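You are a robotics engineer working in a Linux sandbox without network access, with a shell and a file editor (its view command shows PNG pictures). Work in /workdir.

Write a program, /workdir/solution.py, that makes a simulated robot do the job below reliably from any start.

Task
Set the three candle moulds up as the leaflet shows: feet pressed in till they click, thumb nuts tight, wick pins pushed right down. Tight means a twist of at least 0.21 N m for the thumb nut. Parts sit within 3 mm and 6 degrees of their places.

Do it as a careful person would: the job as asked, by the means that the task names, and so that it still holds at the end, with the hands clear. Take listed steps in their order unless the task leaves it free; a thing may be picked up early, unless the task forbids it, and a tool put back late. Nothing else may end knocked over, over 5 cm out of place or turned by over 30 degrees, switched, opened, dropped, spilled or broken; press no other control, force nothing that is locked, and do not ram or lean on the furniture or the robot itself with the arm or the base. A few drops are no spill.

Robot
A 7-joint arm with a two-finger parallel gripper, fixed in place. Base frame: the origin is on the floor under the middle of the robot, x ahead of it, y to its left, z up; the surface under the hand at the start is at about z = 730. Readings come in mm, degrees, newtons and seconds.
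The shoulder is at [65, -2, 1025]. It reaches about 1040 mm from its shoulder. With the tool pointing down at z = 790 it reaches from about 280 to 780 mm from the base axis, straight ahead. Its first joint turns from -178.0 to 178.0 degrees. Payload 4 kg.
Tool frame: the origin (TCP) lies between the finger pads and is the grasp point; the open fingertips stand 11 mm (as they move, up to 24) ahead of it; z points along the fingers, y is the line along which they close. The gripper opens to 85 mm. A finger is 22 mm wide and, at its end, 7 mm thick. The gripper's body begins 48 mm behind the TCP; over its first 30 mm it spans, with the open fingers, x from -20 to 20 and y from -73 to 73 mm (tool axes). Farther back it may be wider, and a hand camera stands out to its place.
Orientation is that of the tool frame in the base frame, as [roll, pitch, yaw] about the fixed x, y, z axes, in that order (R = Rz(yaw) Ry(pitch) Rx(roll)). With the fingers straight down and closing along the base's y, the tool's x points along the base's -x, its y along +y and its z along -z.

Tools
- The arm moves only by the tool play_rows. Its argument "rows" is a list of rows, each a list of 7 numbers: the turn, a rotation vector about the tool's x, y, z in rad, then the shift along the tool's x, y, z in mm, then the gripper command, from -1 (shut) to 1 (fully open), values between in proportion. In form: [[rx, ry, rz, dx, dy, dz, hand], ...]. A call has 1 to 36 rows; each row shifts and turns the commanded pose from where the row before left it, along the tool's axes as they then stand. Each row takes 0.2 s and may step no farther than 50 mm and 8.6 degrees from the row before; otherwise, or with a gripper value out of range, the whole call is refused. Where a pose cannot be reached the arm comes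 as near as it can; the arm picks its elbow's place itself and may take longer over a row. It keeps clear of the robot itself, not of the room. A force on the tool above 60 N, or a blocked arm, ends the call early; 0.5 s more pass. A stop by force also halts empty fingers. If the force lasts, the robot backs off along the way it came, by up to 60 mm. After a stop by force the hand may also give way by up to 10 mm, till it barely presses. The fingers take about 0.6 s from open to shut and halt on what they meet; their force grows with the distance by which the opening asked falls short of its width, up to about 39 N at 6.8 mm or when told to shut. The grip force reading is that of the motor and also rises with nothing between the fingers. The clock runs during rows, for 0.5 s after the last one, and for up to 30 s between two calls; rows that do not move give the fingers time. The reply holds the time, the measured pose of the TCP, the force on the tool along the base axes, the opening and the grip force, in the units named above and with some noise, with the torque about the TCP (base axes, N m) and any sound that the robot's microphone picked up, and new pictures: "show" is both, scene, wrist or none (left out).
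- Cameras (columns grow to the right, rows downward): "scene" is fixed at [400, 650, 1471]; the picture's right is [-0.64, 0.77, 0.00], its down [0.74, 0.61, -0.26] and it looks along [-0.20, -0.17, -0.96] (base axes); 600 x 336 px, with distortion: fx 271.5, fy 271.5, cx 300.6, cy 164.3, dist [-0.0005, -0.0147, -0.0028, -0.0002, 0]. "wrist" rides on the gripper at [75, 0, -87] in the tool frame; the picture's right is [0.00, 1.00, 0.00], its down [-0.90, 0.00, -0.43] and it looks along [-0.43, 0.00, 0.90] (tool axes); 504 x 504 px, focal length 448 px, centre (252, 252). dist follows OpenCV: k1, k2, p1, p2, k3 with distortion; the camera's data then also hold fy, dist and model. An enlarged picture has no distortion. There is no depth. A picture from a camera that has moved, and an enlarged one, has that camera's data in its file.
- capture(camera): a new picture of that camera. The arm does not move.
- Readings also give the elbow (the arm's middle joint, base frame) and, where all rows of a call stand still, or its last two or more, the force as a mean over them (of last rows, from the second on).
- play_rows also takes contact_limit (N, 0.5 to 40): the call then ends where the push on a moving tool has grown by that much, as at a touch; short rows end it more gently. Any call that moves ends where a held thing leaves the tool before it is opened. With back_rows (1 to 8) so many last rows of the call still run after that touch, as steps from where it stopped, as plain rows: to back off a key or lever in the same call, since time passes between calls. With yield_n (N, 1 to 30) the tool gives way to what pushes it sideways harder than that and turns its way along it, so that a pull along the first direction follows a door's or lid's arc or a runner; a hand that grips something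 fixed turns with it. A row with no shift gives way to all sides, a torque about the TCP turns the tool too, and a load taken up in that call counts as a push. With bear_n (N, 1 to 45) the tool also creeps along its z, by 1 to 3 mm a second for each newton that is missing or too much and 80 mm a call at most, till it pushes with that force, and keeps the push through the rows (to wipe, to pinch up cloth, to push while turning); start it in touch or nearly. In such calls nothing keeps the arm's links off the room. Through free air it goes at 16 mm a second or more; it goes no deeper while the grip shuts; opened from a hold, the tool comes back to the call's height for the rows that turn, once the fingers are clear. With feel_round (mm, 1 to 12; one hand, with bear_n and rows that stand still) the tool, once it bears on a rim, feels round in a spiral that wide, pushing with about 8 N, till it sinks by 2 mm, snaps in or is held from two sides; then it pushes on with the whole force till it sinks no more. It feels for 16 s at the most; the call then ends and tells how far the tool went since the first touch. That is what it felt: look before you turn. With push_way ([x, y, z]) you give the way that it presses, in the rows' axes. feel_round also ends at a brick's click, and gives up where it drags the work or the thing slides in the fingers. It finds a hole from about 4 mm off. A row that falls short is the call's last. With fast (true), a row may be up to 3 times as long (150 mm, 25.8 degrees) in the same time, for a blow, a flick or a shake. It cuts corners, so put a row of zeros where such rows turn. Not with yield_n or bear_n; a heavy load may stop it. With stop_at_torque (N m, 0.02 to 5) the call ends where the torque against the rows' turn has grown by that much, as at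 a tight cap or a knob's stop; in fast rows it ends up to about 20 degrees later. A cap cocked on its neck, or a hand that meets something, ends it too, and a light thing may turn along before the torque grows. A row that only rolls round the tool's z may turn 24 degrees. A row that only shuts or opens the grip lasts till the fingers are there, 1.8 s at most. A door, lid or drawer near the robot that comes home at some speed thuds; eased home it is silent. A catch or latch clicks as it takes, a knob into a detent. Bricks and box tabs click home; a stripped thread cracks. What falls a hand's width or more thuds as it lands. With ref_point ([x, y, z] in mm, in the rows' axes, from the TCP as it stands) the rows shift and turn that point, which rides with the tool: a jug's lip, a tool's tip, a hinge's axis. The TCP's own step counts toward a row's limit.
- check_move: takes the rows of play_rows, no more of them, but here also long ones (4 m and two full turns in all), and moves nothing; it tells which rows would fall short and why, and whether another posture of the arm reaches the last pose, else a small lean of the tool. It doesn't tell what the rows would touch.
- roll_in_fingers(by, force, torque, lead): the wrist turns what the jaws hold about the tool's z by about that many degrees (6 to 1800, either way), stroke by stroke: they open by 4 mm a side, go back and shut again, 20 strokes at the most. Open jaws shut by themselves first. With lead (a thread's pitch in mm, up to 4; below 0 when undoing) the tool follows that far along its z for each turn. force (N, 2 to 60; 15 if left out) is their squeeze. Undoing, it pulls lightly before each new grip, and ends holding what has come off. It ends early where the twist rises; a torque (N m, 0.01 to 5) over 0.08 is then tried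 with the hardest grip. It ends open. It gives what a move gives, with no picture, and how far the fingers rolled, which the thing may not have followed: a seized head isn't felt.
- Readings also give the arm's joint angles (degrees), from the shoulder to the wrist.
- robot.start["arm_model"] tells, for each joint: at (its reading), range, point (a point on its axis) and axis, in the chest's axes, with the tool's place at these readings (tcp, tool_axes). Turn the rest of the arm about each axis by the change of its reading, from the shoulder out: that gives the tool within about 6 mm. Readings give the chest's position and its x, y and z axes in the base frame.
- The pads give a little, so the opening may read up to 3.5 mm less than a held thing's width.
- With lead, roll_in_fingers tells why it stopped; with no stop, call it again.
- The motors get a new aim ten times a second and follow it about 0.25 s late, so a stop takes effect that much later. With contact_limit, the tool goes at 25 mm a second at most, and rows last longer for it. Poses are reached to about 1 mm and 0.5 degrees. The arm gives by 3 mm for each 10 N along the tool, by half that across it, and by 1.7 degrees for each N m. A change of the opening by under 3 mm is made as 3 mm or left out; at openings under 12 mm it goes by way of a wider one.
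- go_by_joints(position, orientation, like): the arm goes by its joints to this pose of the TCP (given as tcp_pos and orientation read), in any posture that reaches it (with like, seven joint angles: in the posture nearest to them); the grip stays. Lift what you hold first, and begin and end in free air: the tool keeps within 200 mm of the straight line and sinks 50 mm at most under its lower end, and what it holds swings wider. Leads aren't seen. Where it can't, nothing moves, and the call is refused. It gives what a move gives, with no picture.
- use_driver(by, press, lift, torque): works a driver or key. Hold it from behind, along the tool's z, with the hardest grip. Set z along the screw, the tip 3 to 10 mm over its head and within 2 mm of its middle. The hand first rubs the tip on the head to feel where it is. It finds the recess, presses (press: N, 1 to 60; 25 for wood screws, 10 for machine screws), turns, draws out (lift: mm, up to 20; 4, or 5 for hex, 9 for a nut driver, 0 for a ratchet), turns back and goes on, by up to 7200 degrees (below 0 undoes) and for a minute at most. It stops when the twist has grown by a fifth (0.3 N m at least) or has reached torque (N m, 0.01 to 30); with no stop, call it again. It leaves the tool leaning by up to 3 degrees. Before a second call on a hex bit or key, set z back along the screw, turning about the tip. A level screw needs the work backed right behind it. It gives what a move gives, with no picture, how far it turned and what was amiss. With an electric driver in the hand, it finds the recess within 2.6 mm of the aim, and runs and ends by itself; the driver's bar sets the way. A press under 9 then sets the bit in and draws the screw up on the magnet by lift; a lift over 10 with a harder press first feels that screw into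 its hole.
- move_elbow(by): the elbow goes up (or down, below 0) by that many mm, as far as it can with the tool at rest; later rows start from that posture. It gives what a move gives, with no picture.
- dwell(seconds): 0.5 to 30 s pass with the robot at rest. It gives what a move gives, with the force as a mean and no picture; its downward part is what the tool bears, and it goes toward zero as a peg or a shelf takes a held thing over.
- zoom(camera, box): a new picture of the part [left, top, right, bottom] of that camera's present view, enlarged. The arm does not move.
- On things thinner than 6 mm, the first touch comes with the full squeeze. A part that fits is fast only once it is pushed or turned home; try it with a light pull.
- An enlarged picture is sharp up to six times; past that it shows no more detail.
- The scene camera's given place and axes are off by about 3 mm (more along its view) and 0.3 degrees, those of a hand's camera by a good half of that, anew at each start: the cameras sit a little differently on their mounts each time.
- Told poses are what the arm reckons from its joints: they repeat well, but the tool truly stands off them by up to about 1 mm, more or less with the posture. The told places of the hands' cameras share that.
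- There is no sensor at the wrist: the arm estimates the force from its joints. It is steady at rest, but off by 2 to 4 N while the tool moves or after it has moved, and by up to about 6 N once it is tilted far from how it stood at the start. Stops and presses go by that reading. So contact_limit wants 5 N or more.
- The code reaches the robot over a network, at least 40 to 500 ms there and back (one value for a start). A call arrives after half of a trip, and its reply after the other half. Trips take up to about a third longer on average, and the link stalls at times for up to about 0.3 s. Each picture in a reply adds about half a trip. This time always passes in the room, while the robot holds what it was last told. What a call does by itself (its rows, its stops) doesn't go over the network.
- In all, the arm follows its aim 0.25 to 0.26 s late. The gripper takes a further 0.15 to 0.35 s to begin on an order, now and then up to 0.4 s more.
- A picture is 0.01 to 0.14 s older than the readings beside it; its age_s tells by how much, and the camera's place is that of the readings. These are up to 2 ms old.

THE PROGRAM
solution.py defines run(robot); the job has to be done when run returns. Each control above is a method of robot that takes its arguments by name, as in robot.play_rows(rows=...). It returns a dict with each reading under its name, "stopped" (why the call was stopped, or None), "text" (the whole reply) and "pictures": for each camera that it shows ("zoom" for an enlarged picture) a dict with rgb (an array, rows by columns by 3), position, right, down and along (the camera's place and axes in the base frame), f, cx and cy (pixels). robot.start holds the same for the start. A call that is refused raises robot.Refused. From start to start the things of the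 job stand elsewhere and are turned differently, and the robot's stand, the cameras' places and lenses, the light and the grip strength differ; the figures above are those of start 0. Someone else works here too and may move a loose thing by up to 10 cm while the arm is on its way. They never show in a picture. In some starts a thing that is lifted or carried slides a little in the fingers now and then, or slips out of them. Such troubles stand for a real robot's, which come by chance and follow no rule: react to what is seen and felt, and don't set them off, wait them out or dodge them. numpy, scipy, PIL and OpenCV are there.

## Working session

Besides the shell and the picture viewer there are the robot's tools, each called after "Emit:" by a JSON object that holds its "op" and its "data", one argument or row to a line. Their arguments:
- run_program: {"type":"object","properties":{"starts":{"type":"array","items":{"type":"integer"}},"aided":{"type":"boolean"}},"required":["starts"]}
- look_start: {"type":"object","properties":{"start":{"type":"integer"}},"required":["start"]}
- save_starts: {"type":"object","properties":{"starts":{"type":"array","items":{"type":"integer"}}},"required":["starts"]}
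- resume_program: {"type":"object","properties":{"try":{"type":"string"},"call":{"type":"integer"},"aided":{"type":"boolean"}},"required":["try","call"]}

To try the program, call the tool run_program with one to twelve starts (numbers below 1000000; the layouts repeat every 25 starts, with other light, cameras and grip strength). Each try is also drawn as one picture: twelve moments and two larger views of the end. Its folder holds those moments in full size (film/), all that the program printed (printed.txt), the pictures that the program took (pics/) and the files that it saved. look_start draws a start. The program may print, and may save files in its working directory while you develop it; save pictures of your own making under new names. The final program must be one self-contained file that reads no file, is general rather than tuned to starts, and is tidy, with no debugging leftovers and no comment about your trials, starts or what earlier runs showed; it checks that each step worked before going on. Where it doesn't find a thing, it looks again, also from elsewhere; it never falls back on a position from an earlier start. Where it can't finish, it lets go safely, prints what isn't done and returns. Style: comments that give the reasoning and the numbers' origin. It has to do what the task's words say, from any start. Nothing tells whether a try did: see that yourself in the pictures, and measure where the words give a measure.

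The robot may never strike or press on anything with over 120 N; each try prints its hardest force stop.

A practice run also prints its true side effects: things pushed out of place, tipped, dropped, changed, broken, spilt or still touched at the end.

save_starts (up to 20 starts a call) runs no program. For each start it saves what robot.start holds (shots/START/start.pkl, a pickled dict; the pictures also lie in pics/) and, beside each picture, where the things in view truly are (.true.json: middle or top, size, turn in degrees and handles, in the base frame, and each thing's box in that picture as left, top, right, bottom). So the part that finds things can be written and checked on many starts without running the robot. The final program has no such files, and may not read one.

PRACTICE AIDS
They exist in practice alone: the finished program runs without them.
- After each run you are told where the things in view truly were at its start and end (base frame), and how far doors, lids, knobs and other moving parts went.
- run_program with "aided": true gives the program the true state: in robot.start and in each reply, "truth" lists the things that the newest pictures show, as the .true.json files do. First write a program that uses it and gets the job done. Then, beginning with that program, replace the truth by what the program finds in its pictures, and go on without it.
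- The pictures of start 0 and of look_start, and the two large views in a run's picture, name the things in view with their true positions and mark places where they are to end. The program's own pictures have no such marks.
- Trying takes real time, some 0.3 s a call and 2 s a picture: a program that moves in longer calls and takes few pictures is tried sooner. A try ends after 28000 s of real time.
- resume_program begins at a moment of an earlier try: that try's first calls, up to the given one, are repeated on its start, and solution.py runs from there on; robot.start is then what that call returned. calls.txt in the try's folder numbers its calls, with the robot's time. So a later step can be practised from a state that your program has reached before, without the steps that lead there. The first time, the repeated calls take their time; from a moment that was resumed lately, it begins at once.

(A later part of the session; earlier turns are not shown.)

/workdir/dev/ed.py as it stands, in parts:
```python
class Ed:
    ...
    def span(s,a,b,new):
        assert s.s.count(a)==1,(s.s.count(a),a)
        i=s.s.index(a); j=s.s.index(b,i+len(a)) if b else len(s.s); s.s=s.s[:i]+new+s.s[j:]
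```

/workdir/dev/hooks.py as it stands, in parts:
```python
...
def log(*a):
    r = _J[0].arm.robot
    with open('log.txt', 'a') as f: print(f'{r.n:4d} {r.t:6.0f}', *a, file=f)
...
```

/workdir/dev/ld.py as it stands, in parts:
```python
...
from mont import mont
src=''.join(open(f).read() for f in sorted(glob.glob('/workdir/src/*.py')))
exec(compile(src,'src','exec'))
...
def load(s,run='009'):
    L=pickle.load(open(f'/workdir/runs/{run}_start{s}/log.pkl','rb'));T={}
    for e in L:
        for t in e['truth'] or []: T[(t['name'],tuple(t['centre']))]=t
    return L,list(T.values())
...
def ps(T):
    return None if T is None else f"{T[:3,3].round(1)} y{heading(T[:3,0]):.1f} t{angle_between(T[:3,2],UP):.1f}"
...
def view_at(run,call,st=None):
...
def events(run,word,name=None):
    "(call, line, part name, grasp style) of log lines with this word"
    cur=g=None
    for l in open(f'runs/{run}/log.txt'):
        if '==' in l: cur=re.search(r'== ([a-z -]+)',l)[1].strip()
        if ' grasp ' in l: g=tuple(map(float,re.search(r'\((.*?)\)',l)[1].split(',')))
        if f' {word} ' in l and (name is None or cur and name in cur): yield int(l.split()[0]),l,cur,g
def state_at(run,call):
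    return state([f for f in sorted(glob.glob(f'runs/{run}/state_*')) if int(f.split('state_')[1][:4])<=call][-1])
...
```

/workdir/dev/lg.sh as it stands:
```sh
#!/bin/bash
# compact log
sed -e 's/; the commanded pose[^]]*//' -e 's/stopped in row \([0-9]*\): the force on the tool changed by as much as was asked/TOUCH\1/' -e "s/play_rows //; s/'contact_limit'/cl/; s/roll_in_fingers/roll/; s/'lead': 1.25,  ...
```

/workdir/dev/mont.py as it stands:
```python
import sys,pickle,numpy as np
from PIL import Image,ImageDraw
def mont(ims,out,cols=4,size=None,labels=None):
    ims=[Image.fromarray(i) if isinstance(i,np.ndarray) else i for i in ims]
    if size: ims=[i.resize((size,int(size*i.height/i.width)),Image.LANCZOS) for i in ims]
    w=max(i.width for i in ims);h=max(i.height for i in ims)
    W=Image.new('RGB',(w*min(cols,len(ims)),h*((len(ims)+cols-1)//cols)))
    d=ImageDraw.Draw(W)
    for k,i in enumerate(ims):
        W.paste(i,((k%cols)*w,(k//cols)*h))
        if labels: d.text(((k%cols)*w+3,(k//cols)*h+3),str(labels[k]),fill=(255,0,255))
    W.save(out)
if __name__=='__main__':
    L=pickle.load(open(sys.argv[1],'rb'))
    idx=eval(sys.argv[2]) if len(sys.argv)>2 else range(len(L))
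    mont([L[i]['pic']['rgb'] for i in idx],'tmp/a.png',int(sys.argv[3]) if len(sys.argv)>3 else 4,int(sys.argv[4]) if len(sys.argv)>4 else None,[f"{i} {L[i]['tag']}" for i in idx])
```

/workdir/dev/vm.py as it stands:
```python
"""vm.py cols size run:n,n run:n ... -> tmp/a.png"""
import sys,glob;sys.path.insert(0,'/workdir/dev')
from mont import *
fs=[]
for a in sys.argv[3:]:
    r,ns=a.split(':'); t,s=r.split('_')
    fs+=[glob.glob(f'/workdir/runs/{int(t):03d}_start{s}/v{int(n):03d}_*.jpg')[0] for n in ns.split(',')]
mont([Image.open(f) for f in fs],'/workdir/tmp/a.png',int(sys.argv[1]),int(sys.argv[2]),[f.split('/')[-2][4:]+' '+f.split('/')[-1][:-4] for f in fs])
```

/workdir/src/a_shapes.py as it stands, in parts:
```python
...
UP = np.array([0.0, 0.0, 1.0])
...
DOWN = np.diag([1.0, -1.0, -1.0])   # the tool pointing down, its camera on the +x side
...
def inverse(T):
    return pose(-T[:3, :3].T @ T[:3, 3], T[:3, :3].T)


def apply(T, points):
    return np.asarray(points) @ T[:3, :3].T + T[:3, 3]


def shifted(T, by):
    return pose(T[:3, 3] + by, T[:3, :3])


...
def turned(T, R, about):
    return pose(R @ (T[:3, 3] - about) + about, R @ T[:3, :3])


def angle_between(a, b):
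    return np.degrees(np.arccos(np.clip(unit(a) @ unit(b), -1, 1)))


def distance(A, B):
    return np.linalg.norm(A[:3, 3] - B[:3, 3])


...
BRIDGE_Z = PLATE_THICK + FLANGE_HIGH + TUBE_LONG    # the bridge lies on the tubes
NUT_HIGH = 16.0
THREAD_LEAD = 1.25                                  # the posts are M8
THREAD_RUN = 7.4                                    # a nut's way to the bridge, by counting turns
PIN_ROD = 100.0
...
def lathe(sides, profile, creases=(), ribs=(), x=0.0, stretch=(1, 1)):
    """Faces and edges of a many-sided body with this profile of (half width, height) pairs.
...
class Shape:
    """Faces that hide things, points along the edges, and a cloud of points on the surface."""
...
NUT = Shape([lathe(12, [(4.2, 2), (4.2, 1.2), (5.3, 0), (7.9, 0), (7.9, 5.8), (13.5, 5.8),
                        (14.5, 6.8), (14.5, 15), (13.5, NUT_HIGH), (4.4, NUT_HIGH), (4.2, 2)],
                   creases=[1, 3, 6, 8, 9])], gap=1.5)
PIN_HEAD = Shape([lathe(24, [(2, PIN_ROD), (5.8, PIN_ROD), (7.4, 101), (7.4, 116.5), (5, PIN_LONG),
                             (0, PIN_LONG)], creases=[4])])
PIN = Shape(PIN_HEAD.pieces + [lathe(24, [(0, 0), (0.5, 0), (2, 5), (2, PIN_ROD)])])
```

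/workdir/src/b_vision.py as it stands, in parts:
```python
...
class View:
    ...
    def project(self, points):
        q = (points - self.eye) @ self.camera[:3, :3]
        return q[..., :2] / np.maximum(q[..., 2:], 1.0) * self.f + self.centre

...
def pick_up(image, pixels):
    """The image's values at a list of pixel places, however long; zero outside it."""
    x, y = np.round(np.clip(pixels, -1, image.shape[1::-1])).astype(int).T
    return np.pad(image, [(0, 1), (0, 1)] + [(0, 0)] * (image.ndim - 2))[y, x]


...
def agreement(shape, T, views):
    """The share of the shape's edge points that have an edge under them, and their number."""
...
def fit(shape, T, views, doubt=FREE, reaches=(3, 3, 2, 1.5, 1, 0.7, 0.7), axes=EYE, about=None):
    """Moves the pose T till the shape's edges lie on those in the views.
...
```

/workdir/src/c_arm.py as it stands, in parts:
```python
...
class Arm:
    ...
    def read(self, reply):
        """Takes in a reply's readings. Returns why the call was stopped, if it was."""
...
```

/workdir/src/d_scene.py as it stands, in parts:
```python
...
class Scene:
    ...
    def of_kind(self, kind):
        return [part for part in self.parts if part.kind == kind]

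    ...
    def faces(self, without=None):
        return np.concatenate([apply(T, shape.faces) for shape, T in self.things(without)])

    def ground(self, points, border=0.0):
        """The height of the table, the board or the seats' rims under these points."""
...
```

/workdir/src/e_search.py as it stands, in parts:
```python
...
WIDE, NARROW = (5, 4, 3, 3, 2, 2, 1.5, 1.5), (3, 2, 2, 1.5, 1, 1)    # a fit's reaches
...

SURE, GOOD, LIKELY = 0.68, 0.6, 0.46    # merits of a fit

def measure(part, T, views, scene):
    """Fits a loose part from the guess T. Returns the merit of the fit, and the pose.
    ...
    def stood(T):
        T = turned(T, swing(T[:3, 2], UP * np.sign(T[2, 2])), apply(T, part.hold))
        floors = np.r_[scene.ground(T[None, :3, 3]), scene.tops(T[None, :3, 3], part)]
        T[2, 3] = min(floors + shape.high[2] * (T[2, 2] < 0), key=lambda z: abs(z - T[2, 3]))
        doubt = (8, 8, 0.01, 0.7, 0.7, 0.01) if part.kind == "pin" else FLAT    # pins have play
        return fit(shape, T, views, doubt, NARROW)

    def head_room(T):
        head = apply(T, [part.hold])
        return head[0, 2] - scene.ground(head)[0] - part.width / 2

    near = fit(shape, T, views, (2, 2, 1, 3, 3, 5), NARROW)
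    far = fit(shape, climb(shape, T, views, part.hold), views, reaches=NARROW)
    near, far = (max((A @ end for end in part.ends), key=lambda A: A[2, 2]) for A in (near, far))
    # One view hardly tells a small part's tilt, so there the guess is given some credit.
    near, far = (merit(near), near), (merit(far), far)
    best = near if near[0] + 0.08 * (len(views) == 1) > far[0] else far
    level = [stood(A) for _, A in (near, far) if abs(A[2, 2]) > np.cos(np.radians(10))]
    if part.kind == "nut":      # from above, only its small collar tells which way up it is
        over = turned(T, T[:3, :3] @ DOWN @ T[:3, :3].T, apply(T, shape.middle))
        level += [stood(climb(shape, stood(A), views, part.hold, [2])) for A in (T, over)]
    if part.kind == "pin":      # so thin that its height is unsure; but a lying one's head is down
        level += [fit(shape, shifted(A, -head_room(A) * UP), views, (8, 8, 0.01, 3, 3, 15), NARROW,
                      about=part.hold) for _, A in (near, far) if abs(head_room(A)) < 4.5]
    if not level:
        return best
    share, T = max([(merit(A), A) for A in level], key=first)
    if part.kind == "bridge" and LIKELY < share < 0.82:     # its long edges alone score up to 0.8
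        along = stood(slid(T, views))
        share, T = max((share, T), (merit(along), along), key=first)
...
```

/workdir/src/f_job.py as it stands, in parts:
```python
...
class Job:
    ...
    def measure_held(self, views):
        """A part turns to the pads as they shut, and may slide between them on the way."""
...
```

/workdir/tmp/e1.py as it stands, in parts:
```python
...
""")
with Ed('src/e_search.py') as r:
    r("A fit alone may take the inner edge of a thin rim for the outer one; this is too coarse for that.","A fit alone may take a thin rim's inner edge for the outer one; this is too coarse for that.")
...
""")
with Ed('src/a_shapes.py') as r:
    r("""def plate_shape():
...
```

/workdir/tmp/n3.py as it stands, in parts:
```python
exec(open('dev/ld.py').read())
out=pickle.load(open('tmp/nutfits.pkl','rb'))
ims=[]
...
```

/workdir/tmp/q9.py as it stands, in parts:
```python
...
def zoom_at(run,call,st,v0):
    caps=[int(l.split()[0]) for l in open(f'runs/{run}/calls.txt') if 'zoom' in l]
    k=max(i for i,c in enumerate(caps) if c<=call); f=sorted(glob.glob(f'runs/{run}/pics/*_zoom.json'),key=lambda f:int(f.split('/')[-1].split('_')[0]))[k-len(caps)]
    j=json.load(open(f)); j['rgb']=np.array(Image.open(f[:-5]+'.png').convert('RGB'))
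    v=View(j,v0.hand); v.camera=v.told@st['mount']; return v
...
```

View /workdir/tmp/a.png

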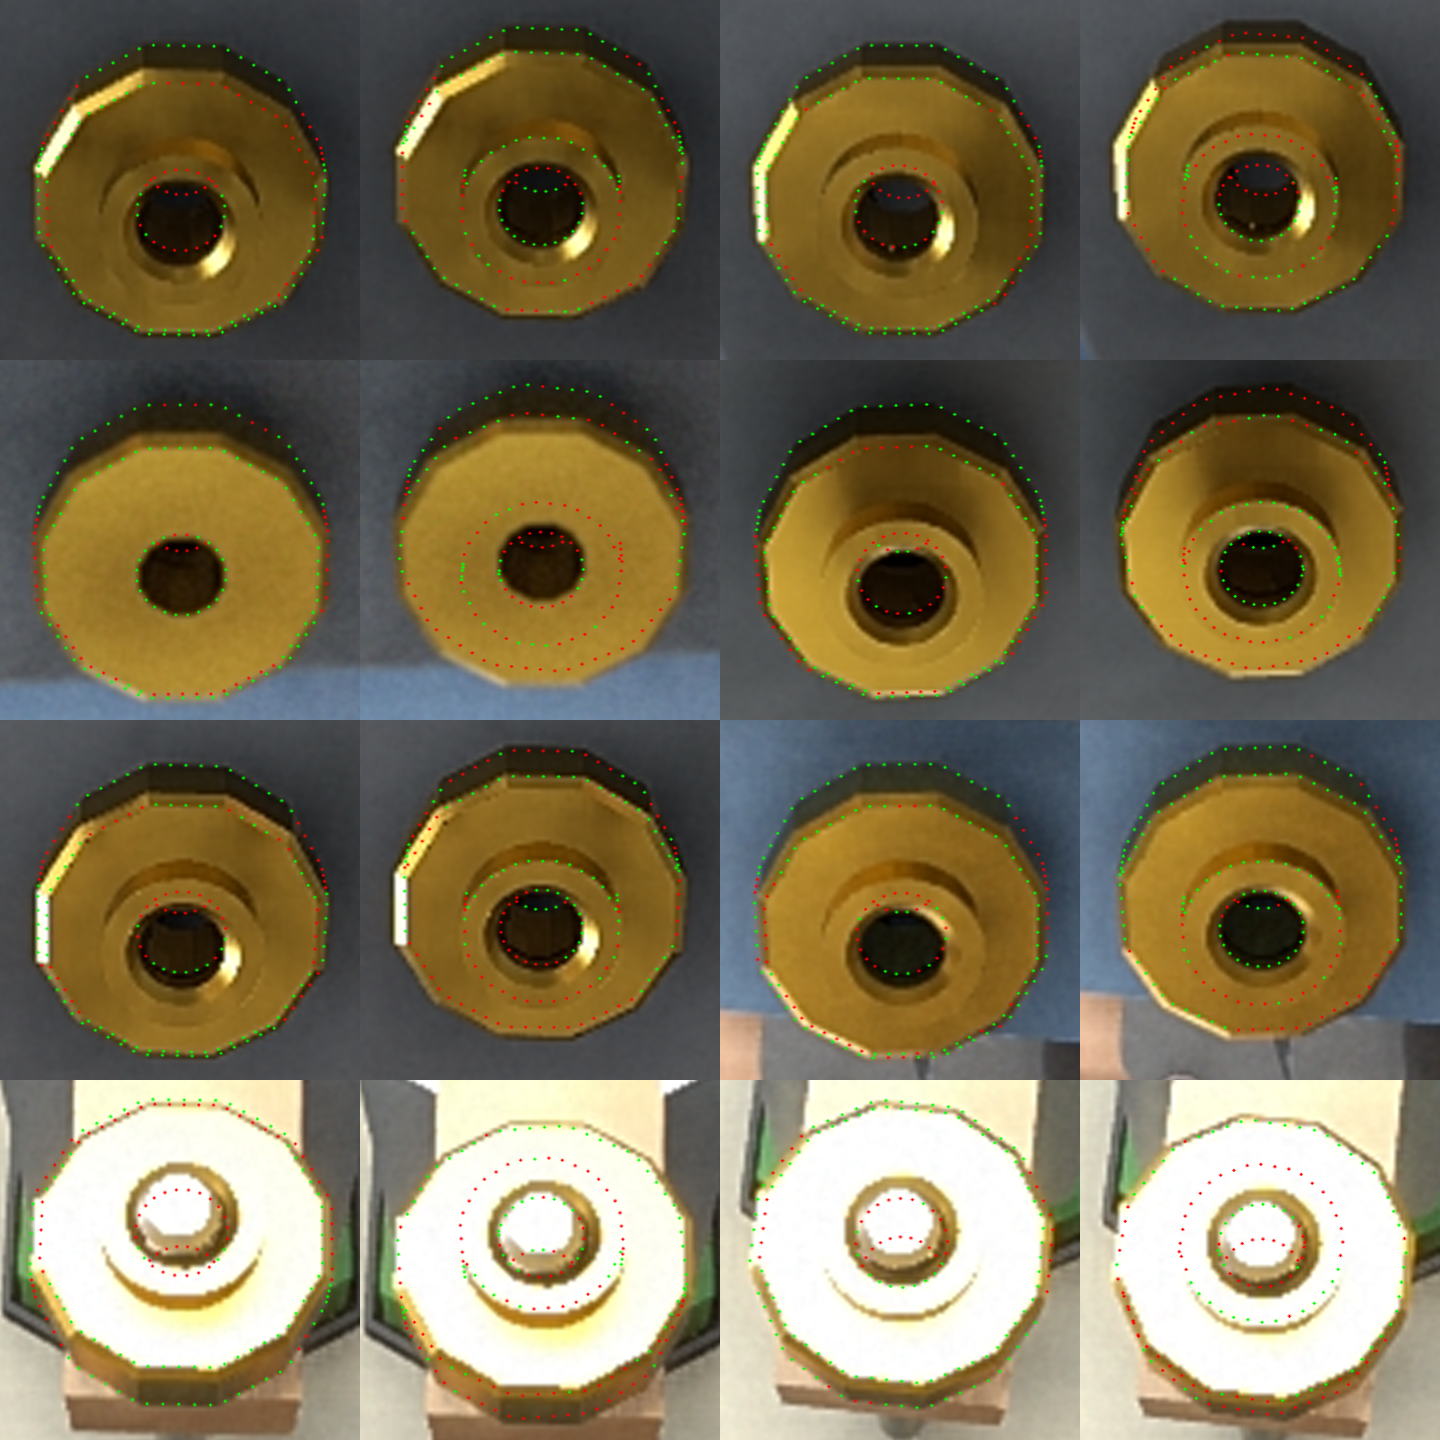

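```bash
cd /workdir && cp -r src tmp/src_before_collar && python - <<'EOF'
import sys; sys.path.insert(0,'dev')
from ed import Ed
with Ed('src/a_shapes.py') as r:
    r('''                   creases=[1, 3, 6, 8, 9])], gap=1.5)
''','''                   creases=[1, 3, 6, 8, 9])], gap=1.5)
NUT_COLLAR = Shape([lathe(12, [(5.3, 0), (7.9, 0), (7.9, 5.8), (13.5, 5.8)], creases=[1, 2])], 1.5)
''')
    r('''NUT_HIGH = 16.0
''','''NUT_HIGH = 16.0
NUT_RIM = 10.9                                      # the middle of a nut's rim, above its collar
''')
with Ed('src/e_search.py') as r:
    r('''SURE, GOOD, LIKELY = 0.68''','''def way_up(T, views):
    """A nut's rim fits the same edges either way up. It is upside down if its collar shows.

    Then half or more of the collar's edges agree; on a bare top, highlights give up to 0.3.
    """
    if abs(T[2, 2]) < 0.9:
        return T
    over = turned(T, T[:3, :3] @ DOWN @ T[:3, :3].T, apply(T, NUT_RIM * UP))
    down, up = sorted((T, over), key=lambda A: A[2, 2])
    down = fit(NUT, down, views, (2, 2, 1, 2, 2, 10), NARROW)
    return down if agreement(NUT_COLLAR, down, views)[0] > 0.4 else up


SURE, GOOD, LIKELY = 0.68''')
    r('''        T[2, 3] = min(floors + shape.high[2] * (T[2, 2] < 0), key=lambda z: abs(z - T[2, 3]))
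''','''        drop = min(floors + shape.high[2] * (T[2, 2] < 0) - T[2, 3], key=abs)
        sight = np.mean([view.eye for view in views], axis=0) - apply(T, shape.middle)
        T = shifted(T, sight * drop / sight[2])     # this way it stays in its place in the picture
''')
    r('''    near, far = (max((A @ end for end in part.ends), key=lambda A: A[2, 2]) for A in (near, far))
''','''    near, far = (way_up(A, views) if part.kind == "nut" else
                 max((A @ end for end in part.ends), key=lambda A: A[2, 2]) for A in (near, far))
''')
    r.span('''    if part.kind == "nut":      # from above''','''    if part.kind == "pin":      # so thin''','')
EOF
sed -n 232,262p src/e_search.py; cat dev/ed.py
cat > tmp/n4.py <<'EOF'
import sys,glob
exec(open('dev/ld.py').read().replace("'/workdir/src/*.py'",repr(sys.argv[1]+'/*.py')))
out=pickle.load(open('tmp/nutfits.pkl','rb'))
bad=0;ms=[]
for run,call,tilt,s,su,ca,cb,T,U in out:
    down=(run,call) in (('027_start107',355),('027_start107',358)) or tilt>90 or run=='058_start260' and 353<=call<=627
    sc,st=state_at(run,call); v=view_at(run,call,st)
    nuts=sc.of_kind('nut')
    nut=min(nuts,key=lambda n:(n.placed,1e9 if n.T is None else distance(n.T,T)))
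    v.cover=np.r_[v.hand,sc.faces(nut)]
    if T[2,3]<800:
        z=sc.ground(T[None,:3,3])[0]+(-5.8 if down else 0); sight=v.eye-T[:3,3]
        T=shifted(T,sight*(z-T[2,3])/sight[2])
        if down: T=shifted(T,5.8*UP*0+sight*5.8/sight[2])
    res=[]
    for G in (T,turned(T,T[:3,:3]@DOWN@T[:3,:3].T,apply(T,NUT.middle))):
        m,A=measure(nut,G,[v],sc); res.append((m,A))
    wrong=[(A[2,2]<0)!=down for m,A in res]; bad+=sum(wrong); ms.append([m for m,A in res])
    if down or any(wrong): print(run,call,down,'WRONG'*sum(wrong),[f'{m:.2f} {ps(A)}' for m,A in res],flush=True)
print(bad,np.percentile(ms,[2,10,50],axis=0))
EOF
(python tmp/n4.py /workdir/tmp/src_before_collar > tmp/n4_old.txt &  python tmp/n4.py /workdir/src > tmp/n4_new.txt; wait); tail -3 tmp/n4_old.txt; grep -c WRONG tmp/n4_old.txt; cat tmp/n4_new.txt
```

```text
        cloud = apply(T, shape.cloud)
        lowest = (cloud[:, 2] - scene.ground(cloud)).min()
        floating = min(abs(lowest), others.query(cloud, distance_upper_bound=30)[0].min())
        middle = apply(T, shape.middle)
        taken = any(np.linalg.norm(middle - twin) < part.width / 2 for twin in twins)
        perched = cloud[:, 2].min() > BOARD_Z + 8 and T[2, 2] < 0.9
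        return (share * count / (count + 20) - (max(floating, -lowest - SEAT_HIGH, 2.5) - 2.5) / 30
                - 0.2 * taken - 0.1 * perched - max(0.35 - stands_out(cloud, views, scene), 0))

    def stood(T):
        T = turned(T, swing(T[:3, 2], UP * np.sign(T[2, 2])), apply(T, part.hold))
        floors = np.r_[scene.ground(T[None, :3, 3]), scene.tops(T[None, :3, 3], part)]
        drop = min(floors + shape.high[2] * (T[2, 2] < 0) - T[2, 3], key=abs)
        sight = np.mean([view.eye for view in views], axis=0) - apply(T, shape.middle)
        T = shifted(T, sight * drop / sight[2])     # this way it stays in its place in the picture
        doubt = (8, 8, 0.01, 0.7, 0.7, 0.01) if part.kind == "pin" else FLAT    # pins have play
        return fit(shape, T, views, doubt, NARROW)

    def head_room(T):
        head = apply(T, [part.hold])
        return head[0, 2] - scene.ground(head)[0] - part.width / 2

    near = fit(shape, T, views, (2, 2, 1, 3, 3, 5), NARROW)
    far = fit(shape, climb(shape, T, views, part.hold), views, reaches=NARROW)
    near, far = (way_up(A, views) if part.kind == "nut" else
                 max((A @ end for end in part.ends), key=lambda A: A[2, 2]) for A in (near, far))
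    # One view hardly tells a small part's tilt, so there the guess is given some credit.
    near, far = (merit(near), near), (merit(far), far)
    best = near if near[0] + 0.08 * (len(views) == 1) > far[0] else far
    level = [stood(A) for _, A in (near, far) if abs(A[2, 2]) > np.cos(np.radians(10))]
    if part.kind == "pin":      # so thin that its height is unsure; but a lying one's head is down
class Ed:
    def __init__(s,p): s.p='/workdir/'+p; s.s=open(s.p).read()
    def __enter__(s): return s
    def __exit__(s,t,*a):
        if t is None: open(s.p,'w').write(s.s)
    def __call__(s,a,b):
        assert s.s.count(a)==1,(s.s.count(a),a); s.s=s.s.replace(a,b)
    def span(s,a,b,new):
        assert s.s.count(a)==1,(s.s.count(a),a)
        i=s.s.index(a); j=s.s.index(b,i+len(a)) if b else len(s.s); s.s=s.s[:i]+new+s.s[j:]
Still running in the background as job /tmp/bash_jobs.1000/ba844f44a9ea (pid 12492).
```

```bash
cd /workdir && tail -1 tmp/n4_old.txt; tail -3 tmp/n4_old.txt; grep -c WRONG tmp/n4_old.txt; cat tmp/n4_new.txt
```

```text
 [0.68 0.67]]
36 [[0.52 0.38]
 [0.6  0.55]
 [0.68 0.67]]
26
027_start107 355 True  ['0.71 [327.  394.1 755. ] y-22.4 t180.0', '0.71 [327.  394.1 755. ] y-22.3 t180.0']
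027_start107 358 True  ['0.78 [326.9 394.3 755. ] y-22.3 t180.0', '0.78 [326.9 394.3 755. ] y-22.3 t180.0']
047_start204 387 True  ['0.70 [361.3 264.  755. ] y40.7 t180.0', '0.70 [361.3 264.  755. ] y10.7 t180.0']
047_start204 390 True  ['0.61 [361.2 264.  755. ] y10.8 t180.0', '0.64 [361.2 264.  755. ] y10.8 t180.0']
047_start211 421 True  ['0.72 [327.1 396.6 755. ] y-0.4 t180.0', '0.72 [327.1 396.6 755. ] y-0.4 t180.0']
047_start211 424 True  ['0.62 [326.7 396.9 755. ] y59.8 t180.0', '0.62 [326.7 396.9 755. ] y59.4 t180.0']
058_start260 353 True  ['0.72 [328. 186. 746.] y-22.7 t180.0', '0.69 [328.1 185.9 746. ] y-21.8 t180.0']
058_start260 382 True  ['0.63 [551.  244.3 877.6] y-1.0 t180.0', '0.62 [551.  244.3 877.6] y-1.1 t180.0']
058_start260 385 True WRONG ['0.38 [550.7 244.7 877.6] y0.6 t180.0', '0.54 [550.8 242.9 861.6] y-29.3 t0.0']
058_start260 388 True  ['0.60 [551.1 244.2 877.6] y-0.6 t180.0', '0.60 [551.1 244.2 877.6] y-0.6 t180.0']
058_start260 391 True WRONG ['0.29 [550.7 244.9 877.6] y-1.2 t180.0', '0.64 [551.1 243.7 861.6] y0.1 t0.0']
058_start260 394 True  ['0.61 [551.3 244.4 877.6] y-0.6 t180.0', '0.61 [551.3 244.4 877.6] y-30.6 t180.0']
058_start260 423 True  ['0.59 [551.2 244.9 877.6] y0.8 t180.0', '0.59 [551.2 244.9 877.6] y-29.2 t180.0']
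058_start260 426 True  ['0.35 [551.  245.1 877.6] y-0.3 t180.0', '0.37 [551.  245.1 877.6] y0.1 t180.0']
058_start260 429 True  ['0.59 [551.1 245.2 877.6] y0.6 t180.0', '0.58 [551.1 245.2 877.6] y-29.4 t180.0']
058_start260 458 True  ['0.60 [550.5 244.7 877.6] y-60.0 t180.0', '0.60 [550.5 244.7 877.6] y-30.0 t180.0']
058_start260 461 True  ['0.52 [550.4 244.8 877.6] y89.6 t180.0', '0.51 [550.4 244.8 877.6] y89.1 t180.0']
058_start260 464 True  ['0.60 [550.7 244.8 877.6] y0.6 t180.0', '0.59 [550.7 244.8 877.6] y0.5 t180.0']
058_start260 467 True  ['0.39 [550.4 244.8 877.6] y0.4 t180.0', '0.47 [550.5 244.7 877.6] y0.3 t180.0']
058_start260 470 True  ['0.59 [550.3 244.4 877.6] y0.0 t180.0', '0.61 [550.3 244.4 877.6] y-30.0 t180.0']
058_start260 479 True  ['0.57 [550.7 244.8 878. ] y-1.0 t180.0', '0.56 [550.7 244.8 878. ] y-0.9 t180.0']
058_start260 482 True  ['0.36 [550.3 245.1 878. ] y-3.3 t180.0', '0.39 [550.3 244.7 878. ] y-1.4 t180.0']
058_start260 485 True  ['0.62 [550.7 244.9 878. ] y0.0 t180.0', '0.63 [550.7 244.9 878. ] y-0.0 t180.0']
058_start260 514 True  ['0.61 [551.  244.9 878. ] y0.3 t180.0', '0.61 [551.  244.9 878. ] y-29.6 t180.0']
058_start260 517 True WRONG ['0.36 [550.8 244.8 878. ] y1.1 t180.0', '0.63 [550.9 243.6 862. ] y0.9 t0.0']
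058_start260 520 True  ['0.61 [551.  244.7 878. ] y-0.1 t180.0', '0.60 [551.  244.7 878. ] y-0.1 t180.0']
058_start260 523 True  ['0.35 [550.7 245.  878. ] y-0.8 t180.0', '0.38 [550.9 244.5 878. ] y-0.6 t180.0']
058_start260 526 True  ['0.61 [551.1 244.8 878. ] y0.2 t180.0', '0.61 [551.1 244.8 878. ] y0.2 t180.0']
058_start260 538 True  ['0.60 [551.1 244.7 878. ] y1.3 t180.0', '0.60 [551.1 244.7 878. ] y1.5 t180.0']
058_start260 541 True WRONG ['0.37 [550.8 244.9 878. ] y-88.5 t180.0', '0.51 [550.8 243.5 862. ] y-59.1 t0.0']
058_start260 544 True  ['0.59 [551.  244.6 878. ] y1.0 t180.0', '0.57 [551.  244.6 878. ] y1.2 t180.0']
058_start260 547 True WRONG ['0.33 [550.6 245.1 878. ] y1.2 t180.0', '0.49 [550.6 243.7 862. ] y1.0 t0.0']
058_start260 550 True  ['0.62 [551.2 244.6 878. ] y0.0 t180.0', '0.61 [551.2 244.6 878. ] y0.1 t180.0']
058_start260 579 True  ['0.59 [550.5 244.8 878. ] y-0.3 t180.0', '0.59 [550.5 244.8 878. ] y-0.2 t180.0']
058_start260 608 True  ['0.57 [550.7 245.  878. ] y-0.9 t180.0', '0.57 [550.7 245.  878. ] y-0.9 t180.0']
058_start260 624 True  ['0.74 [500.  128.9 755. ] y14.4 t180.0', '0.74 [500.  128.9 755. ] y14.5 t180.0']
058_start260 627 True  ['0.60 [500.4 129.1 755. ] y44.1 t180.0', '0.65 [500.4 129.1 755. ] y44.0 t180.0']
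5 [[0.36 0.36]
 [0.58 0.55]
 [0.68 0.67]]
```

```bash
cd /workdir && python - <<'EOF'
import sys; sys.path.insert(0,'dev')
from ed import Ed
with Ed('src/d_scene.py') as r:
    r('''        if (askew or np.hypot(*aside) > 2.5 or angle_between(T[:3, 2], UP) > 7
                or not -3 < above < (27 if part.kind == "pin" else part.rest + 2.5)):
''','''        # A nut that has sunk down its post without being turned is upside down.
        lowest = THREAD_RUN / 2 if part.kind == "nut" and not part.fast else -3
        if (askew or np.hypot(*aside) > 2.5 or angle_between(T[:3, 2], UP) > 7
                or not lowest < above < (27 if part.kind == "pin" else part.rest + 2.5)):
''')
EOF
cat tmp/d3.py; grep -h -A1 "TOUCH" runs/0[45]*/log.txt | grep -B1 "inspect" >/dev/null; python - <<'EOF'
import glob,re,numpy as np
v=[]
for f in sorted(glob.glob('/workdir/runs/0[2-5]*/log.txt')):
    cur=None;fresh=False
    for l in open(f):
        if '==' in l: cur=l
        if ' took ' in l: fresh=True
        if ' roll ' in l: fresh=False
        if cur and 'thumb nut' in cur and fresh and ' inspect ' in l:
            m=re.search(r'inspect (-?[\d.]+)',l)
            if m: v.append((float(m[1]),f))
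v.sort(); print(len(v),v[:6],v[-6:])
EOF
```

```text
# first-survey detection against what each run ended up with. args: runs
exec(open('dev/ld.py').read())
def survey(run,st,k=0):
    vs=[]
    for rgb,f,c,told,hand in pickle.load(open(sorted(glob.glob(f'runs/{run}/views_*'))[k],'rb')):
        v=View(dict(rgb=rgb,f=f,cx=c[0]+.5,cy=c[1]+.5,right=told[:3,0],down=told[:3,1],along=told[:3,2],position=told[:3,3]),hand); v.camera=v.told@st['mount']; vs.append(v)
    return vs
for run in sys.argv[1:]:
    sc,st=state(sorted(glob.glob(f'runs/{run}/state_*'))[0]); vs=survey(run,st); was=[p.T for p in sc.parts]; n0=len(sc.clutter)
    for p in sc.parts: p.T=None
    spots = grid(sc.board @ pose([0, 40, 0]), BOARD_HALF + [160, 95], 4); out=[]; t0=time.time()
    for p in sorted(sc.parts, key=lambda part: (part.tint is None, -part.sides)):
        for v in vs: v.cover=np.r_[v.hand,sc.faces(p)]
        F=find_part(p,vs,sc,spots,sc.haunts(p)); c=apply(F[0][1],p.shape.middle)
        d=min(np.linalg.norm(c-apply(W,p.shape.middle)) for W,q in zip(was,sc.parts) if q.name==p.name and W is not None)
        p.T=F[0][1] if F[0][0]>=SURE else None
        far=[m for m,T in F if np.linalg.norm(apply(T,p.shape.middle)-c)>25]
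        out.append(f"{p.name[:2]}{p.kind[0]}{F[0][0]:.2f}{'' if d<4 else f'<<{d:.0f}'}{f'({far[0]:.2f})' if far else ''}")
    for p,W in zip(sc.parts,was): p.T=W
    print(run[4:],*out,f'{time.time()-t0:.0f}s',n0,len(find_clutter(vs,sc)),flush=True)
1825 [(-5.64, '/workdir/runs/027_start107/log.txt'), (-5.57, '/workdir/runs/027_start107/log.txt'), (-5.54, '/workdir/runs/027_start107/log.txt'), (-5.21, '/workdir/runs/027_start107/log.txt'), (-4.96, '/workdir/runs/027_start107/log.txt'), (-4.85, '/workdir/runs/027_start107/log.txt')] [(8.68, '/workdir/runs/057_start251/log.txt'), (8.71, '/workdir/runs/029_start119/log.txt'), (8.78, '/workdir/runs/029_start121/log.txt'), (8.82, '/workdir/runs/057_start274/log.txt'), (8.83, '/workdir/runs/029_start116/log.txt'), (8.93, '/workdir/runs/047_start211/log.txt')]
```

```bash
cd /workdir && python - <<'EOF'
import glob,re,numpy as np
v=[]
for f in sorted(glob.glob('/workdir/runs/0[2-5]*/log.txt')):
    cur=None;fresh=False
    for l in open(f):
        if '==' in l: cur=l
        if ' took ' in l: fresh=True
        if cur and 'thumb nut' in cur and fresh and ' inspect ' in l:
            m=re.search(r'inspect (-?[\d.]+)',l); fresh=False
            if m: v.append((float(m[1]),f[14:26]))
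v.sort(); print(len(v),v[:8],v[-3:])
EOF
ls runs/057_start251 | head -20 | tr '\n' ' '; R1=$(ls -d runs/057_* | head -5 | xargs -n1 basename); R2=$(ls -d runs/058_* | head -5 | xargs -n1 basename); (timeout 560 python tmp/d3.py $R1 > tmp/d3a.txt & timeout 560 python tmp/d3.py $R2 > tmp/d3b.txt; wait); cat tmp/d3a.txt tmp/d3b.txt
```

```text
182 [(-4.39, '027_start107'), (6.1, '027_start107'), (6.12, '027_start106'), (6.36, '026_start22/'), (6.47, '027_start105'), (6.54, '027_start104'), (6.59, '027_start109'), (6.61, '058_start267')] [(8.82, '057_start274'), (8.83, '029_start116'), (8.93, '047_start211')]
arm.txt calls.txt film film.png log.txt pics printed.txt solution.py state_0029_foot.pkl state_0110_foot.pkl state_0143_foot.pkl state_0176_tube.pkl state_0199_tube.pkl state_0222_tube.pkl state_0261_bridge.pkl state_0284_nut.pkl state_0340_nut.pkl state_0396_nut.pkl state_0496_pin.pkl state_0530_pin.pkl start251 rof0.89 wip0.80(0.78) wip0.78(0.77) wip0.77 thn0.81 thn0.85 sif0.89 sqf0.87 brb0.96 rot0.86 sit0.88(0.29) sqt0.83 33s 14968 14968
start252 rof0.85 wip0.80(0.76) wip0.76(0.69) wip0.69 thn0.74(0.66) thn0.66(0.55) sif0.80 sqf0.84 brb0.97 rot0.71 sit0.76 sqt0.89(0.35) 49s 15017 15017
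start255 rof0.90 wip0.82(0.78) wip0.78(0.78) wip0.78 thn0.83 thn0.82 sif0.89 sqf0.79 brb0.96 rot0.80 sit0.83 sqt0.76(0.34) 30s 15280 15280
start257 rof0.83 wip0.81(0.76) wip0.76(0.74) wip0.74 thn0.84 thn0.81 sif0.85 sqf0.86 brb0.95 rot0.84 sit0.84 sqt0.87 13s 14989 14989
start259 rof0.84 wip0.81(0.80) wip0.80(0.75) wip0.75 thn0.81 thn0.74 sif0.88 sqf0.86 brb0.96 rot0.67<<5(0.49) sit0.84 sqt0.85 43s 15155 15155
start250 rof0.88 wip0.82(0.82) wip0.82(0.70) wip0.70 thn0.77 thn0.78 sif0.75 sqf0.84 brb0.89 rot0.84 sit0.82 sqt0.72(0.17) 24s 15223 15223
start253 rof0.87 wip0.78(0.76) wip0.76(0.74) wip0.74 thn0.79 thn0.77 sif0.82 sqf0.75 brb0.90 rot0.83 sit0.78 sqt0.85 21s 14937 14937
start254 rof0.80 wip0.82(0.74) wip0.74(0.72) wip0.72 thn0.77 thn0.77 sif0.83 sqf0.83 brb0.91 rot0.75 sit0.79 sqt0.87(0.10) 27s 15052 15052
start256 rof0.84 wip0.79(0.79) wip0.79(0.76) wip0.76 thn0.75 thn0.75 sif0.79 sqf0.82 brb0.91 rot0.85 sit0.82 sqt0.71 19s 15443 15443
start258 rof0.91 wip0.81(0.77) wip0.77(0.76) wip0.76 thn0.77 thn0.80 sif0.81 sqf0.83 brb0.93 rot0.81 sit0.85 sqt0.85 18s 14866 14866
```

```bash
cd /workdir && sed "s#^exec(open('dev/ld.py').read())#exec(open('dev/ld.py').read().replace('/workdir/src/','/workdir/tmp/src_before_collar/'))#" tmp/d3.py > tmp/d3old.py; R1=$(ls -d runs/057_* | head -5 | xargs -n1 basename); R2=$(ls -d runs/058_* | head -5 | xargs -n1 basename); (timeout 560 python tmp/d3old.py $R1 > tmp/d3c.txt & timeout 560 python tmp/d3old.py $R2 > tmp/d3d.txt; wait); cat tmp/d3c.txt tmp/d3d.txt; dev/lg.sh 057_start259 200 | grep -E "round tube" | head
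```

```text
start251 rof0.89 wip0.80(0.78) wip0.78(0.77) wip0.77 thn0.80 thn0.85 sif0.89 sqf0.87 brb0.96 rot0.86 sit0.88(0.29) sqt0.83 34s 14968 14968
start252 rof0.85 wip0.80(0.76) wip0.76(0.69) wip0.69 thn0.74(0.66) thn0.66(0.55) sif0.80 sqf0.84 brb0.97 rot0.71 sit0.76 sqt0.89(0.35) 67s 15017 15017
start255 rof0.90 wip0.82(0.78) wip0.78(0.78) wip0.78 thn0.83 thn0.82 sif0.89 sqf0.79 brb0.96 rot0.80 sit0.83 sqt0.76(0.35) 28s 15280 15280
start257 rof0.83 wip0.81(0.76) wip0.76(0.74) wip0.74 thn0.84 thn0.81 sif0.85 sqf0.86 brb0.95 rot0.84 sit0.84 sqt0.87 13s 14989 14989
start259 rof0.84 wip0.81(0.80) wip0.80(0.75) wip0.75 thn0.81 thn0.74 sif0.88 sqf0.86 brb0.96 rot0.67<<5(0.49) sit0.84 sqt0.85 44s 15155 15155
start250 rof0.88 wip0.82(0.82) wip0.82(0.70) wip0.70 thn0.77 thn0.78 sif0.75 sqf0.84 brb0.89 rot0.84 sit0.82 sqt0.72(0.17) 23s 15223 15223
start253 rof0.87 wip0.78(0.76) wip0.76(0.74) wip0.74 thn0.79 thn0.77 sif0.82 sqf0.75 brb0.90 rot0.83 sit0.78 sqt0.84 20s 14937 14937
start254 rof0.80 wip0.82(0.74) wip0.74(0.72) wip0.72 thn0.77 thn0.77 sif0.83 sqf0.83 brb0.91 rot0.75 sit0.79 sqt0.87(0.11) 30s 15052 15052
start256 rof0.84 wip0.79(0.79) wip0.79(0.76) wip0.76 thn0.75 thn0.75 sif0.79 sqf0.82 brb0.91 rot0.85 sit0.82 sqt0.71 19s 15443 15443
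start258 rof0.91 wip0.81(0.77) wip0.77(0.76) wip0.76 thn0.77 thn0.80 sif0.81 sqf0.83 brb0.93 rot0.81 sit0.85 sqt0.85 19s 14866 14866
 29 64 find round tube 8 [(0.67, [310, 34, 754], 90), (0.67, [310, 34, 754], 90), (0.61, [311, 35, 757], 89), (0.61, [311, 35, 757], 89)] 100s 
 33 104 find round tube 2 [(0.59, [305, 34, 754], 90), (0.59, [305, 34, 754], 90), (0.59, [305, 34, 754], 90), (0.59, [305, 34, 754], 90)] 6s [v1, v2]
 37 116 find round tube 2 [(0.4, [538, -18, 759], 83), (0.39, [541, -16, 754], 89), (0.39, [541, -16, 754], 89), (0.39, [559, -4, 757], 89)] 7s [v3, v4]
 41 128 find round tube 2 [(0.34, [437, 181, 779], 0), (0.34, [437, 181, 779], 0), (0.34, [437, 181, 779], 0), (0.34, [437, 181, 779], 0)] 7s [v5, v6]
 45 142 find round tube 2 [(0.42, [453, 363, 803], 16), (0.42, [453, 363, 803], 16), (0.38, [461, 350, 801], 11), (0.37, [452, 364, 794], 15)] 7s [v7, v8]
 49 157 find round tube 2 [(0.37, [618, -79, 754], 88), (0.37, [618, -79, 754], 88), (0.36, [562, -83, 760], 86), (0.36, [562, -83, 760], 86)] 8s [v9, v10]
 53 171 find round tube 2 [(0.36, [565, 295, 763], 89), (0.31, [593, 210, 754], 89), (0.31, [593, 210, 754], 89), (0.31, [593, 210, 754], 89)] 15s [v11, v12]
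 175 374 == round tube [305.4 -5.8 753.3] y0.5 t89.7 real 430s
 178 388 gate round tube 0.76 moved [ -0.2 -40.1 -0.3] tilt 89.8 v32
 194 421 gate round tube 0.21 moved [-7.4 11.3 0.1] tilt 0.0 v34
```

```bash
cd /workdir && python dev/vm.py 5 330 58_260:151,152,153,154,155,156,157,159,160,161,162,163,166,167,168,169,170,171
```

```text
(no output)
```

View /workdir/tmp/a.png

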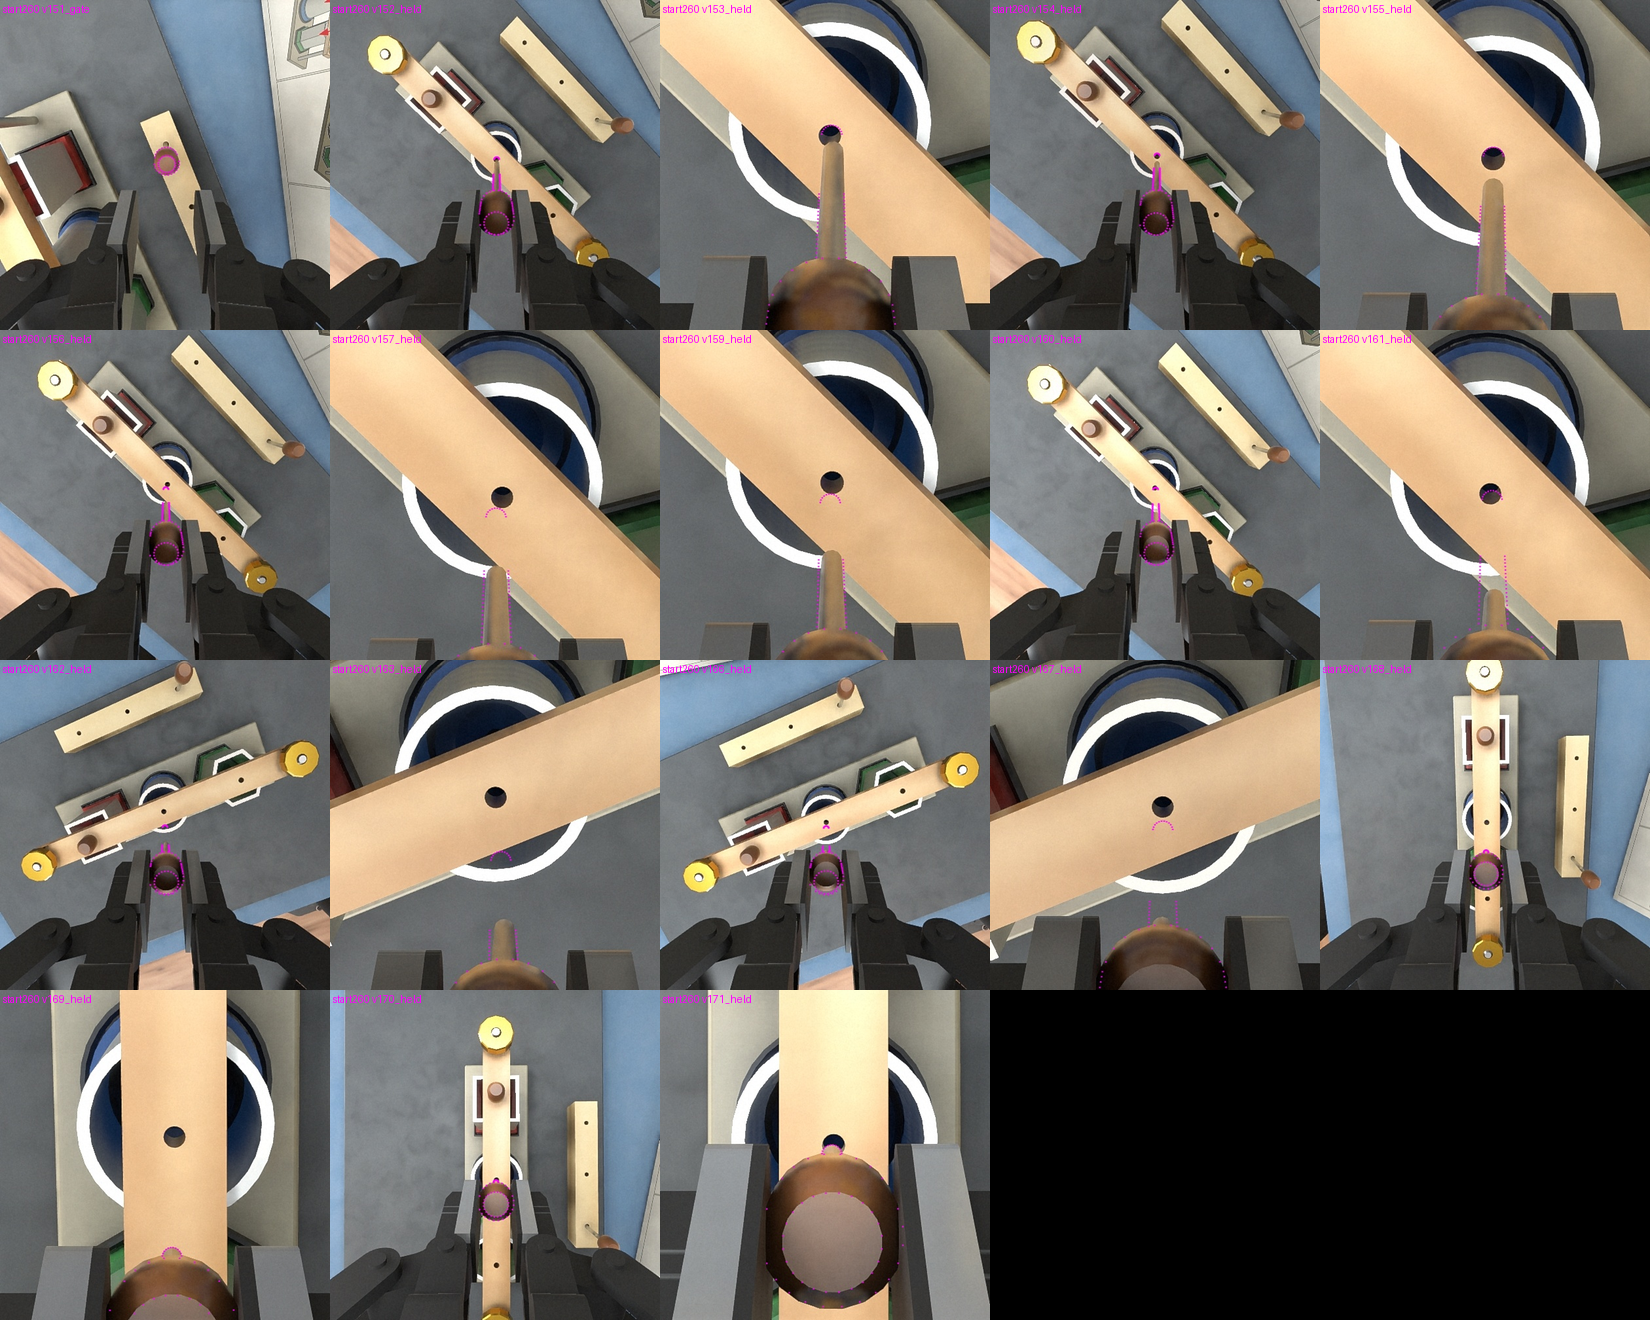

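```bash
cd /workdir && cat tmp/q9.py; grep -n "def look" -A26 src/c_arm.py; ls runs/058_start260/pics | tail -8; grep -n "held" dev/hooks.py
```

```text
# replays measure_held for pins
exec(open('dev/ld.py').read())
import types
def zoom_at(run,call,st,v0):
    caps=[int(l.split()[0]) for l in open(f'runs/{run}/calls.txt') if 'zoom' in l]
    k=max(i for i,c in enumerate(caps) if c<=call); f=sorted(glob.glob(f'runs/{run}/pics/*_zoom.json'),key=lambda f:int(f.split('/')[-1].split('_')[0]))[k-len(caps)]
    j=json.load(open(f)); j['rgb']=np.array(Image.open(f[:-5]+'.png').convert('RGB'))
    v=View(j,v0.hand); v.camera=v.told@st['mount']; return v
ims=[]
for run in sys.argv[1:]:
    j=Job.__new__(Job); last=None
    took=[c for c,*_ in events(run,'took','pin')]
    for call,l,cur,g in events(run,'held','pin'):
        if l.count('[v')<2: continue
        sc,st=state_at(run,call); p=sc.parts[-1]
        v=view_at(run,call,st); z=zoom_at(run,call,st,v)
        k=max(c for c in took if c<=call)
        if k!=last:
            G=[x for x in p.grasps if np.allclose(x.style[:len(g)],g)][0]; j.in_hand=H0=inverse(G.T); last=k
        j.held=p; j.arm=types.SimpleNamespace(tool=v.tool); t=time.time()
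        try: j.measure_held([v,z])
        except Trouble as e: print(e)
        T=v.tool@j.in_hand; v.cover=z.cover=v.hand
        print(run[4:],call,g[1:4],np.round(agreement(PIN,T,[v,z]),2),np.round(agreement(PIN_HEAD,T,[v]),2),'slid',(apply(j.in_hand,p.hold)-apply(H0,p.hold)).round(1),'turn',round(angle_between(j.in_hand[:3,2],H0[:3,2]),1),f'{time.time()-t:.1f}s | was',l.split('held')[1][:45].strip(),flush=True)
        ims.append(draw(v,[(PIN,T)]))
cv2.imwrite('tmp/a.png',np.hstack(ims[:8:2])[...,::-1])
259:    def look(self, at=None):
260-        """A view from the hand's camera, or one enlarged four times round this point."""
261-        if at is None:
262-            picture = self.robot.capture(camera="wrist")["pictures"]["wrist"]
263-        else:
264-            x, y, z = apply(inverse(self.tool @ CAMERA), at)
265-            corner = np.clip(np.array([x, y]) / z * 448 + 252 - 63, 0, 504 - 126).astype(int)
266-            box = [*corner.tolist(), *(corner + 126).tolist()]
267-            picture = self.robot.zoom(camera="wrist", box=box)["pictures"]["zoom"]
268-        view = View(picture)
269-        view.camera = view.told @ self.mount
270-        # The told poses of tool and camera differ by up to 1 mm, by the posture. Things are
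271-        # measured from the camera's, so the tool's is brought into line with that.
272-        if at is None:
273-            self.tool = view.told @ inverse(CAMERA)
274-            self.offset = inverse(self.told) @ self.tool
275-        view.hand = view.cover = apply(self.tool, box_faces(hand_boxes(self.width)[:8]))
276-        return view
973_wrist.json
973_wrist.png
974_zoom.json
974_zoom.png
984_wrist.json
984_wrist.png
995_wrist.json
995_wrist.png
69:_mh = Job.measure_held
70:def _held(j, views):
76:        log('  held', np.round(agreement(j.held.shape, T, views), 2), 'slid', (apply(j.in_hand, j.held.hold) - apply(was, j.held.hold)).round(1), round(turn_between(was, j.in_hand), 1), [show('held', v, [(j.held.shape, T)]) for v in views])
78:Job.measure_held = _held
```

```bash
cd /workdir && python - <<'EOF'
import sys; sys.path.insert(0,'dev')
from ed import Ed
with Ed('src/a_shapes.py') as r:
    r('''PIN = Shape(PIN_HEAD.pieces''','''PIN_TIP = Shape([lathe(24, [(0, 0), (0.5, 0), (2, 5), (2, 9)])], gap=1)
PIN = Shape(PIN_HEAD.pieces''')
EOF
cat > tmp/q10.py <<'EOF'
exec(open('dev/ld.py').read())
import types
exec(open('tmp/q9.py').read().split('import types')[1].split('ims=[]')[0])
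rows=[]
for run in sys.argv[2:]:
    j=Job.__new__(Job); last=None
    took=[c for c,*_ in events(run,'took','pin')]
    for call,l,cur,g in events(run,'held','pin'):
        if l.count(', v')<1: continue
        sc,st=state_at(run,call); p=sc.parts[-1]
        v=view_at(run,call,st); z=zoom_at(run,call,st,v)
        k=max(c for c in took if c<=call)
        if k!=last:
            G=[x for x in p.grasps if np.allclose(x.style[:len(g)],g)][0]; j.in_hand=H0=inverse(G.T); last=k
        j.held=p; j.arm=types.SimpleNamespace(tool=v.tool); t=time.time()
        try: j.measure_held([v,z])
        except Trouble as e: print(e)
        T=v.tool@j.in_hand; v.cover=z.cover=v.hand
        tip=pick_up(z.smooth,z.project(apply(T,np.outer([5,25,45],UP))))
        rows.append((run,call,j.in_hand,T,agreement(PIN,T,[v,z]),agreement(PIN_TIP,T,[z]),tip,time.time()-t))
pickle.dump(rows,open(sys.argv[1],'wb'))
EOF
(python tmp/q10.py tmp/p57_old.pkl $(ls -d runs/057_* runs/043_start*[0-4] | xargs -n1 basename) & python tmp/q10.py tmp/p58_old.pkl $(ls -d runs/058_* runs/043_start*[5-9] | xargs -n1 basename); wait); python - <<'EOF'
import pickle,numpy as np
np.set_printoptions(precision=2,suppress=True,linewidth=200)
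R=pickle.load(open('/workdir/tmp/p57_old.pkl','rb'))+pickle.load(open('/workdir/tmp/p58_old.pkl','rb'))
print(len(R))
b=np.array([r[6].mean(axis=1) for r in R]); t=np.array([r[5] for r in R])
print('tip bright',np.percentile(b[:,0],[0,2,5,25,50,95,100]),'ratio',np.percentile(b[:,0]/b[:,2],[0,2,5,25,50,95,100]),'tip agree',np.percentile(t[:,0],[0,2,5,25,50]),'n',np.percentile(t[:,1],[0,5,50,100]))
for r in R:
    if r[5][0]<0.6 or r[6][0].mean()<0.6*r[6][2].mean() or r[6][0].mean()>1.5*r[6][2].mean(): print(r[0],r[1],np.array(r[4]),np.array(r[5]),r[6].round().tolist())
EOF
```

```text
0Traceback (most recent call last):
  File "<stdin>", line 6, in <module>
IndexError: too many indices for array: array is 1-dimensional, but 2 were indexed
```

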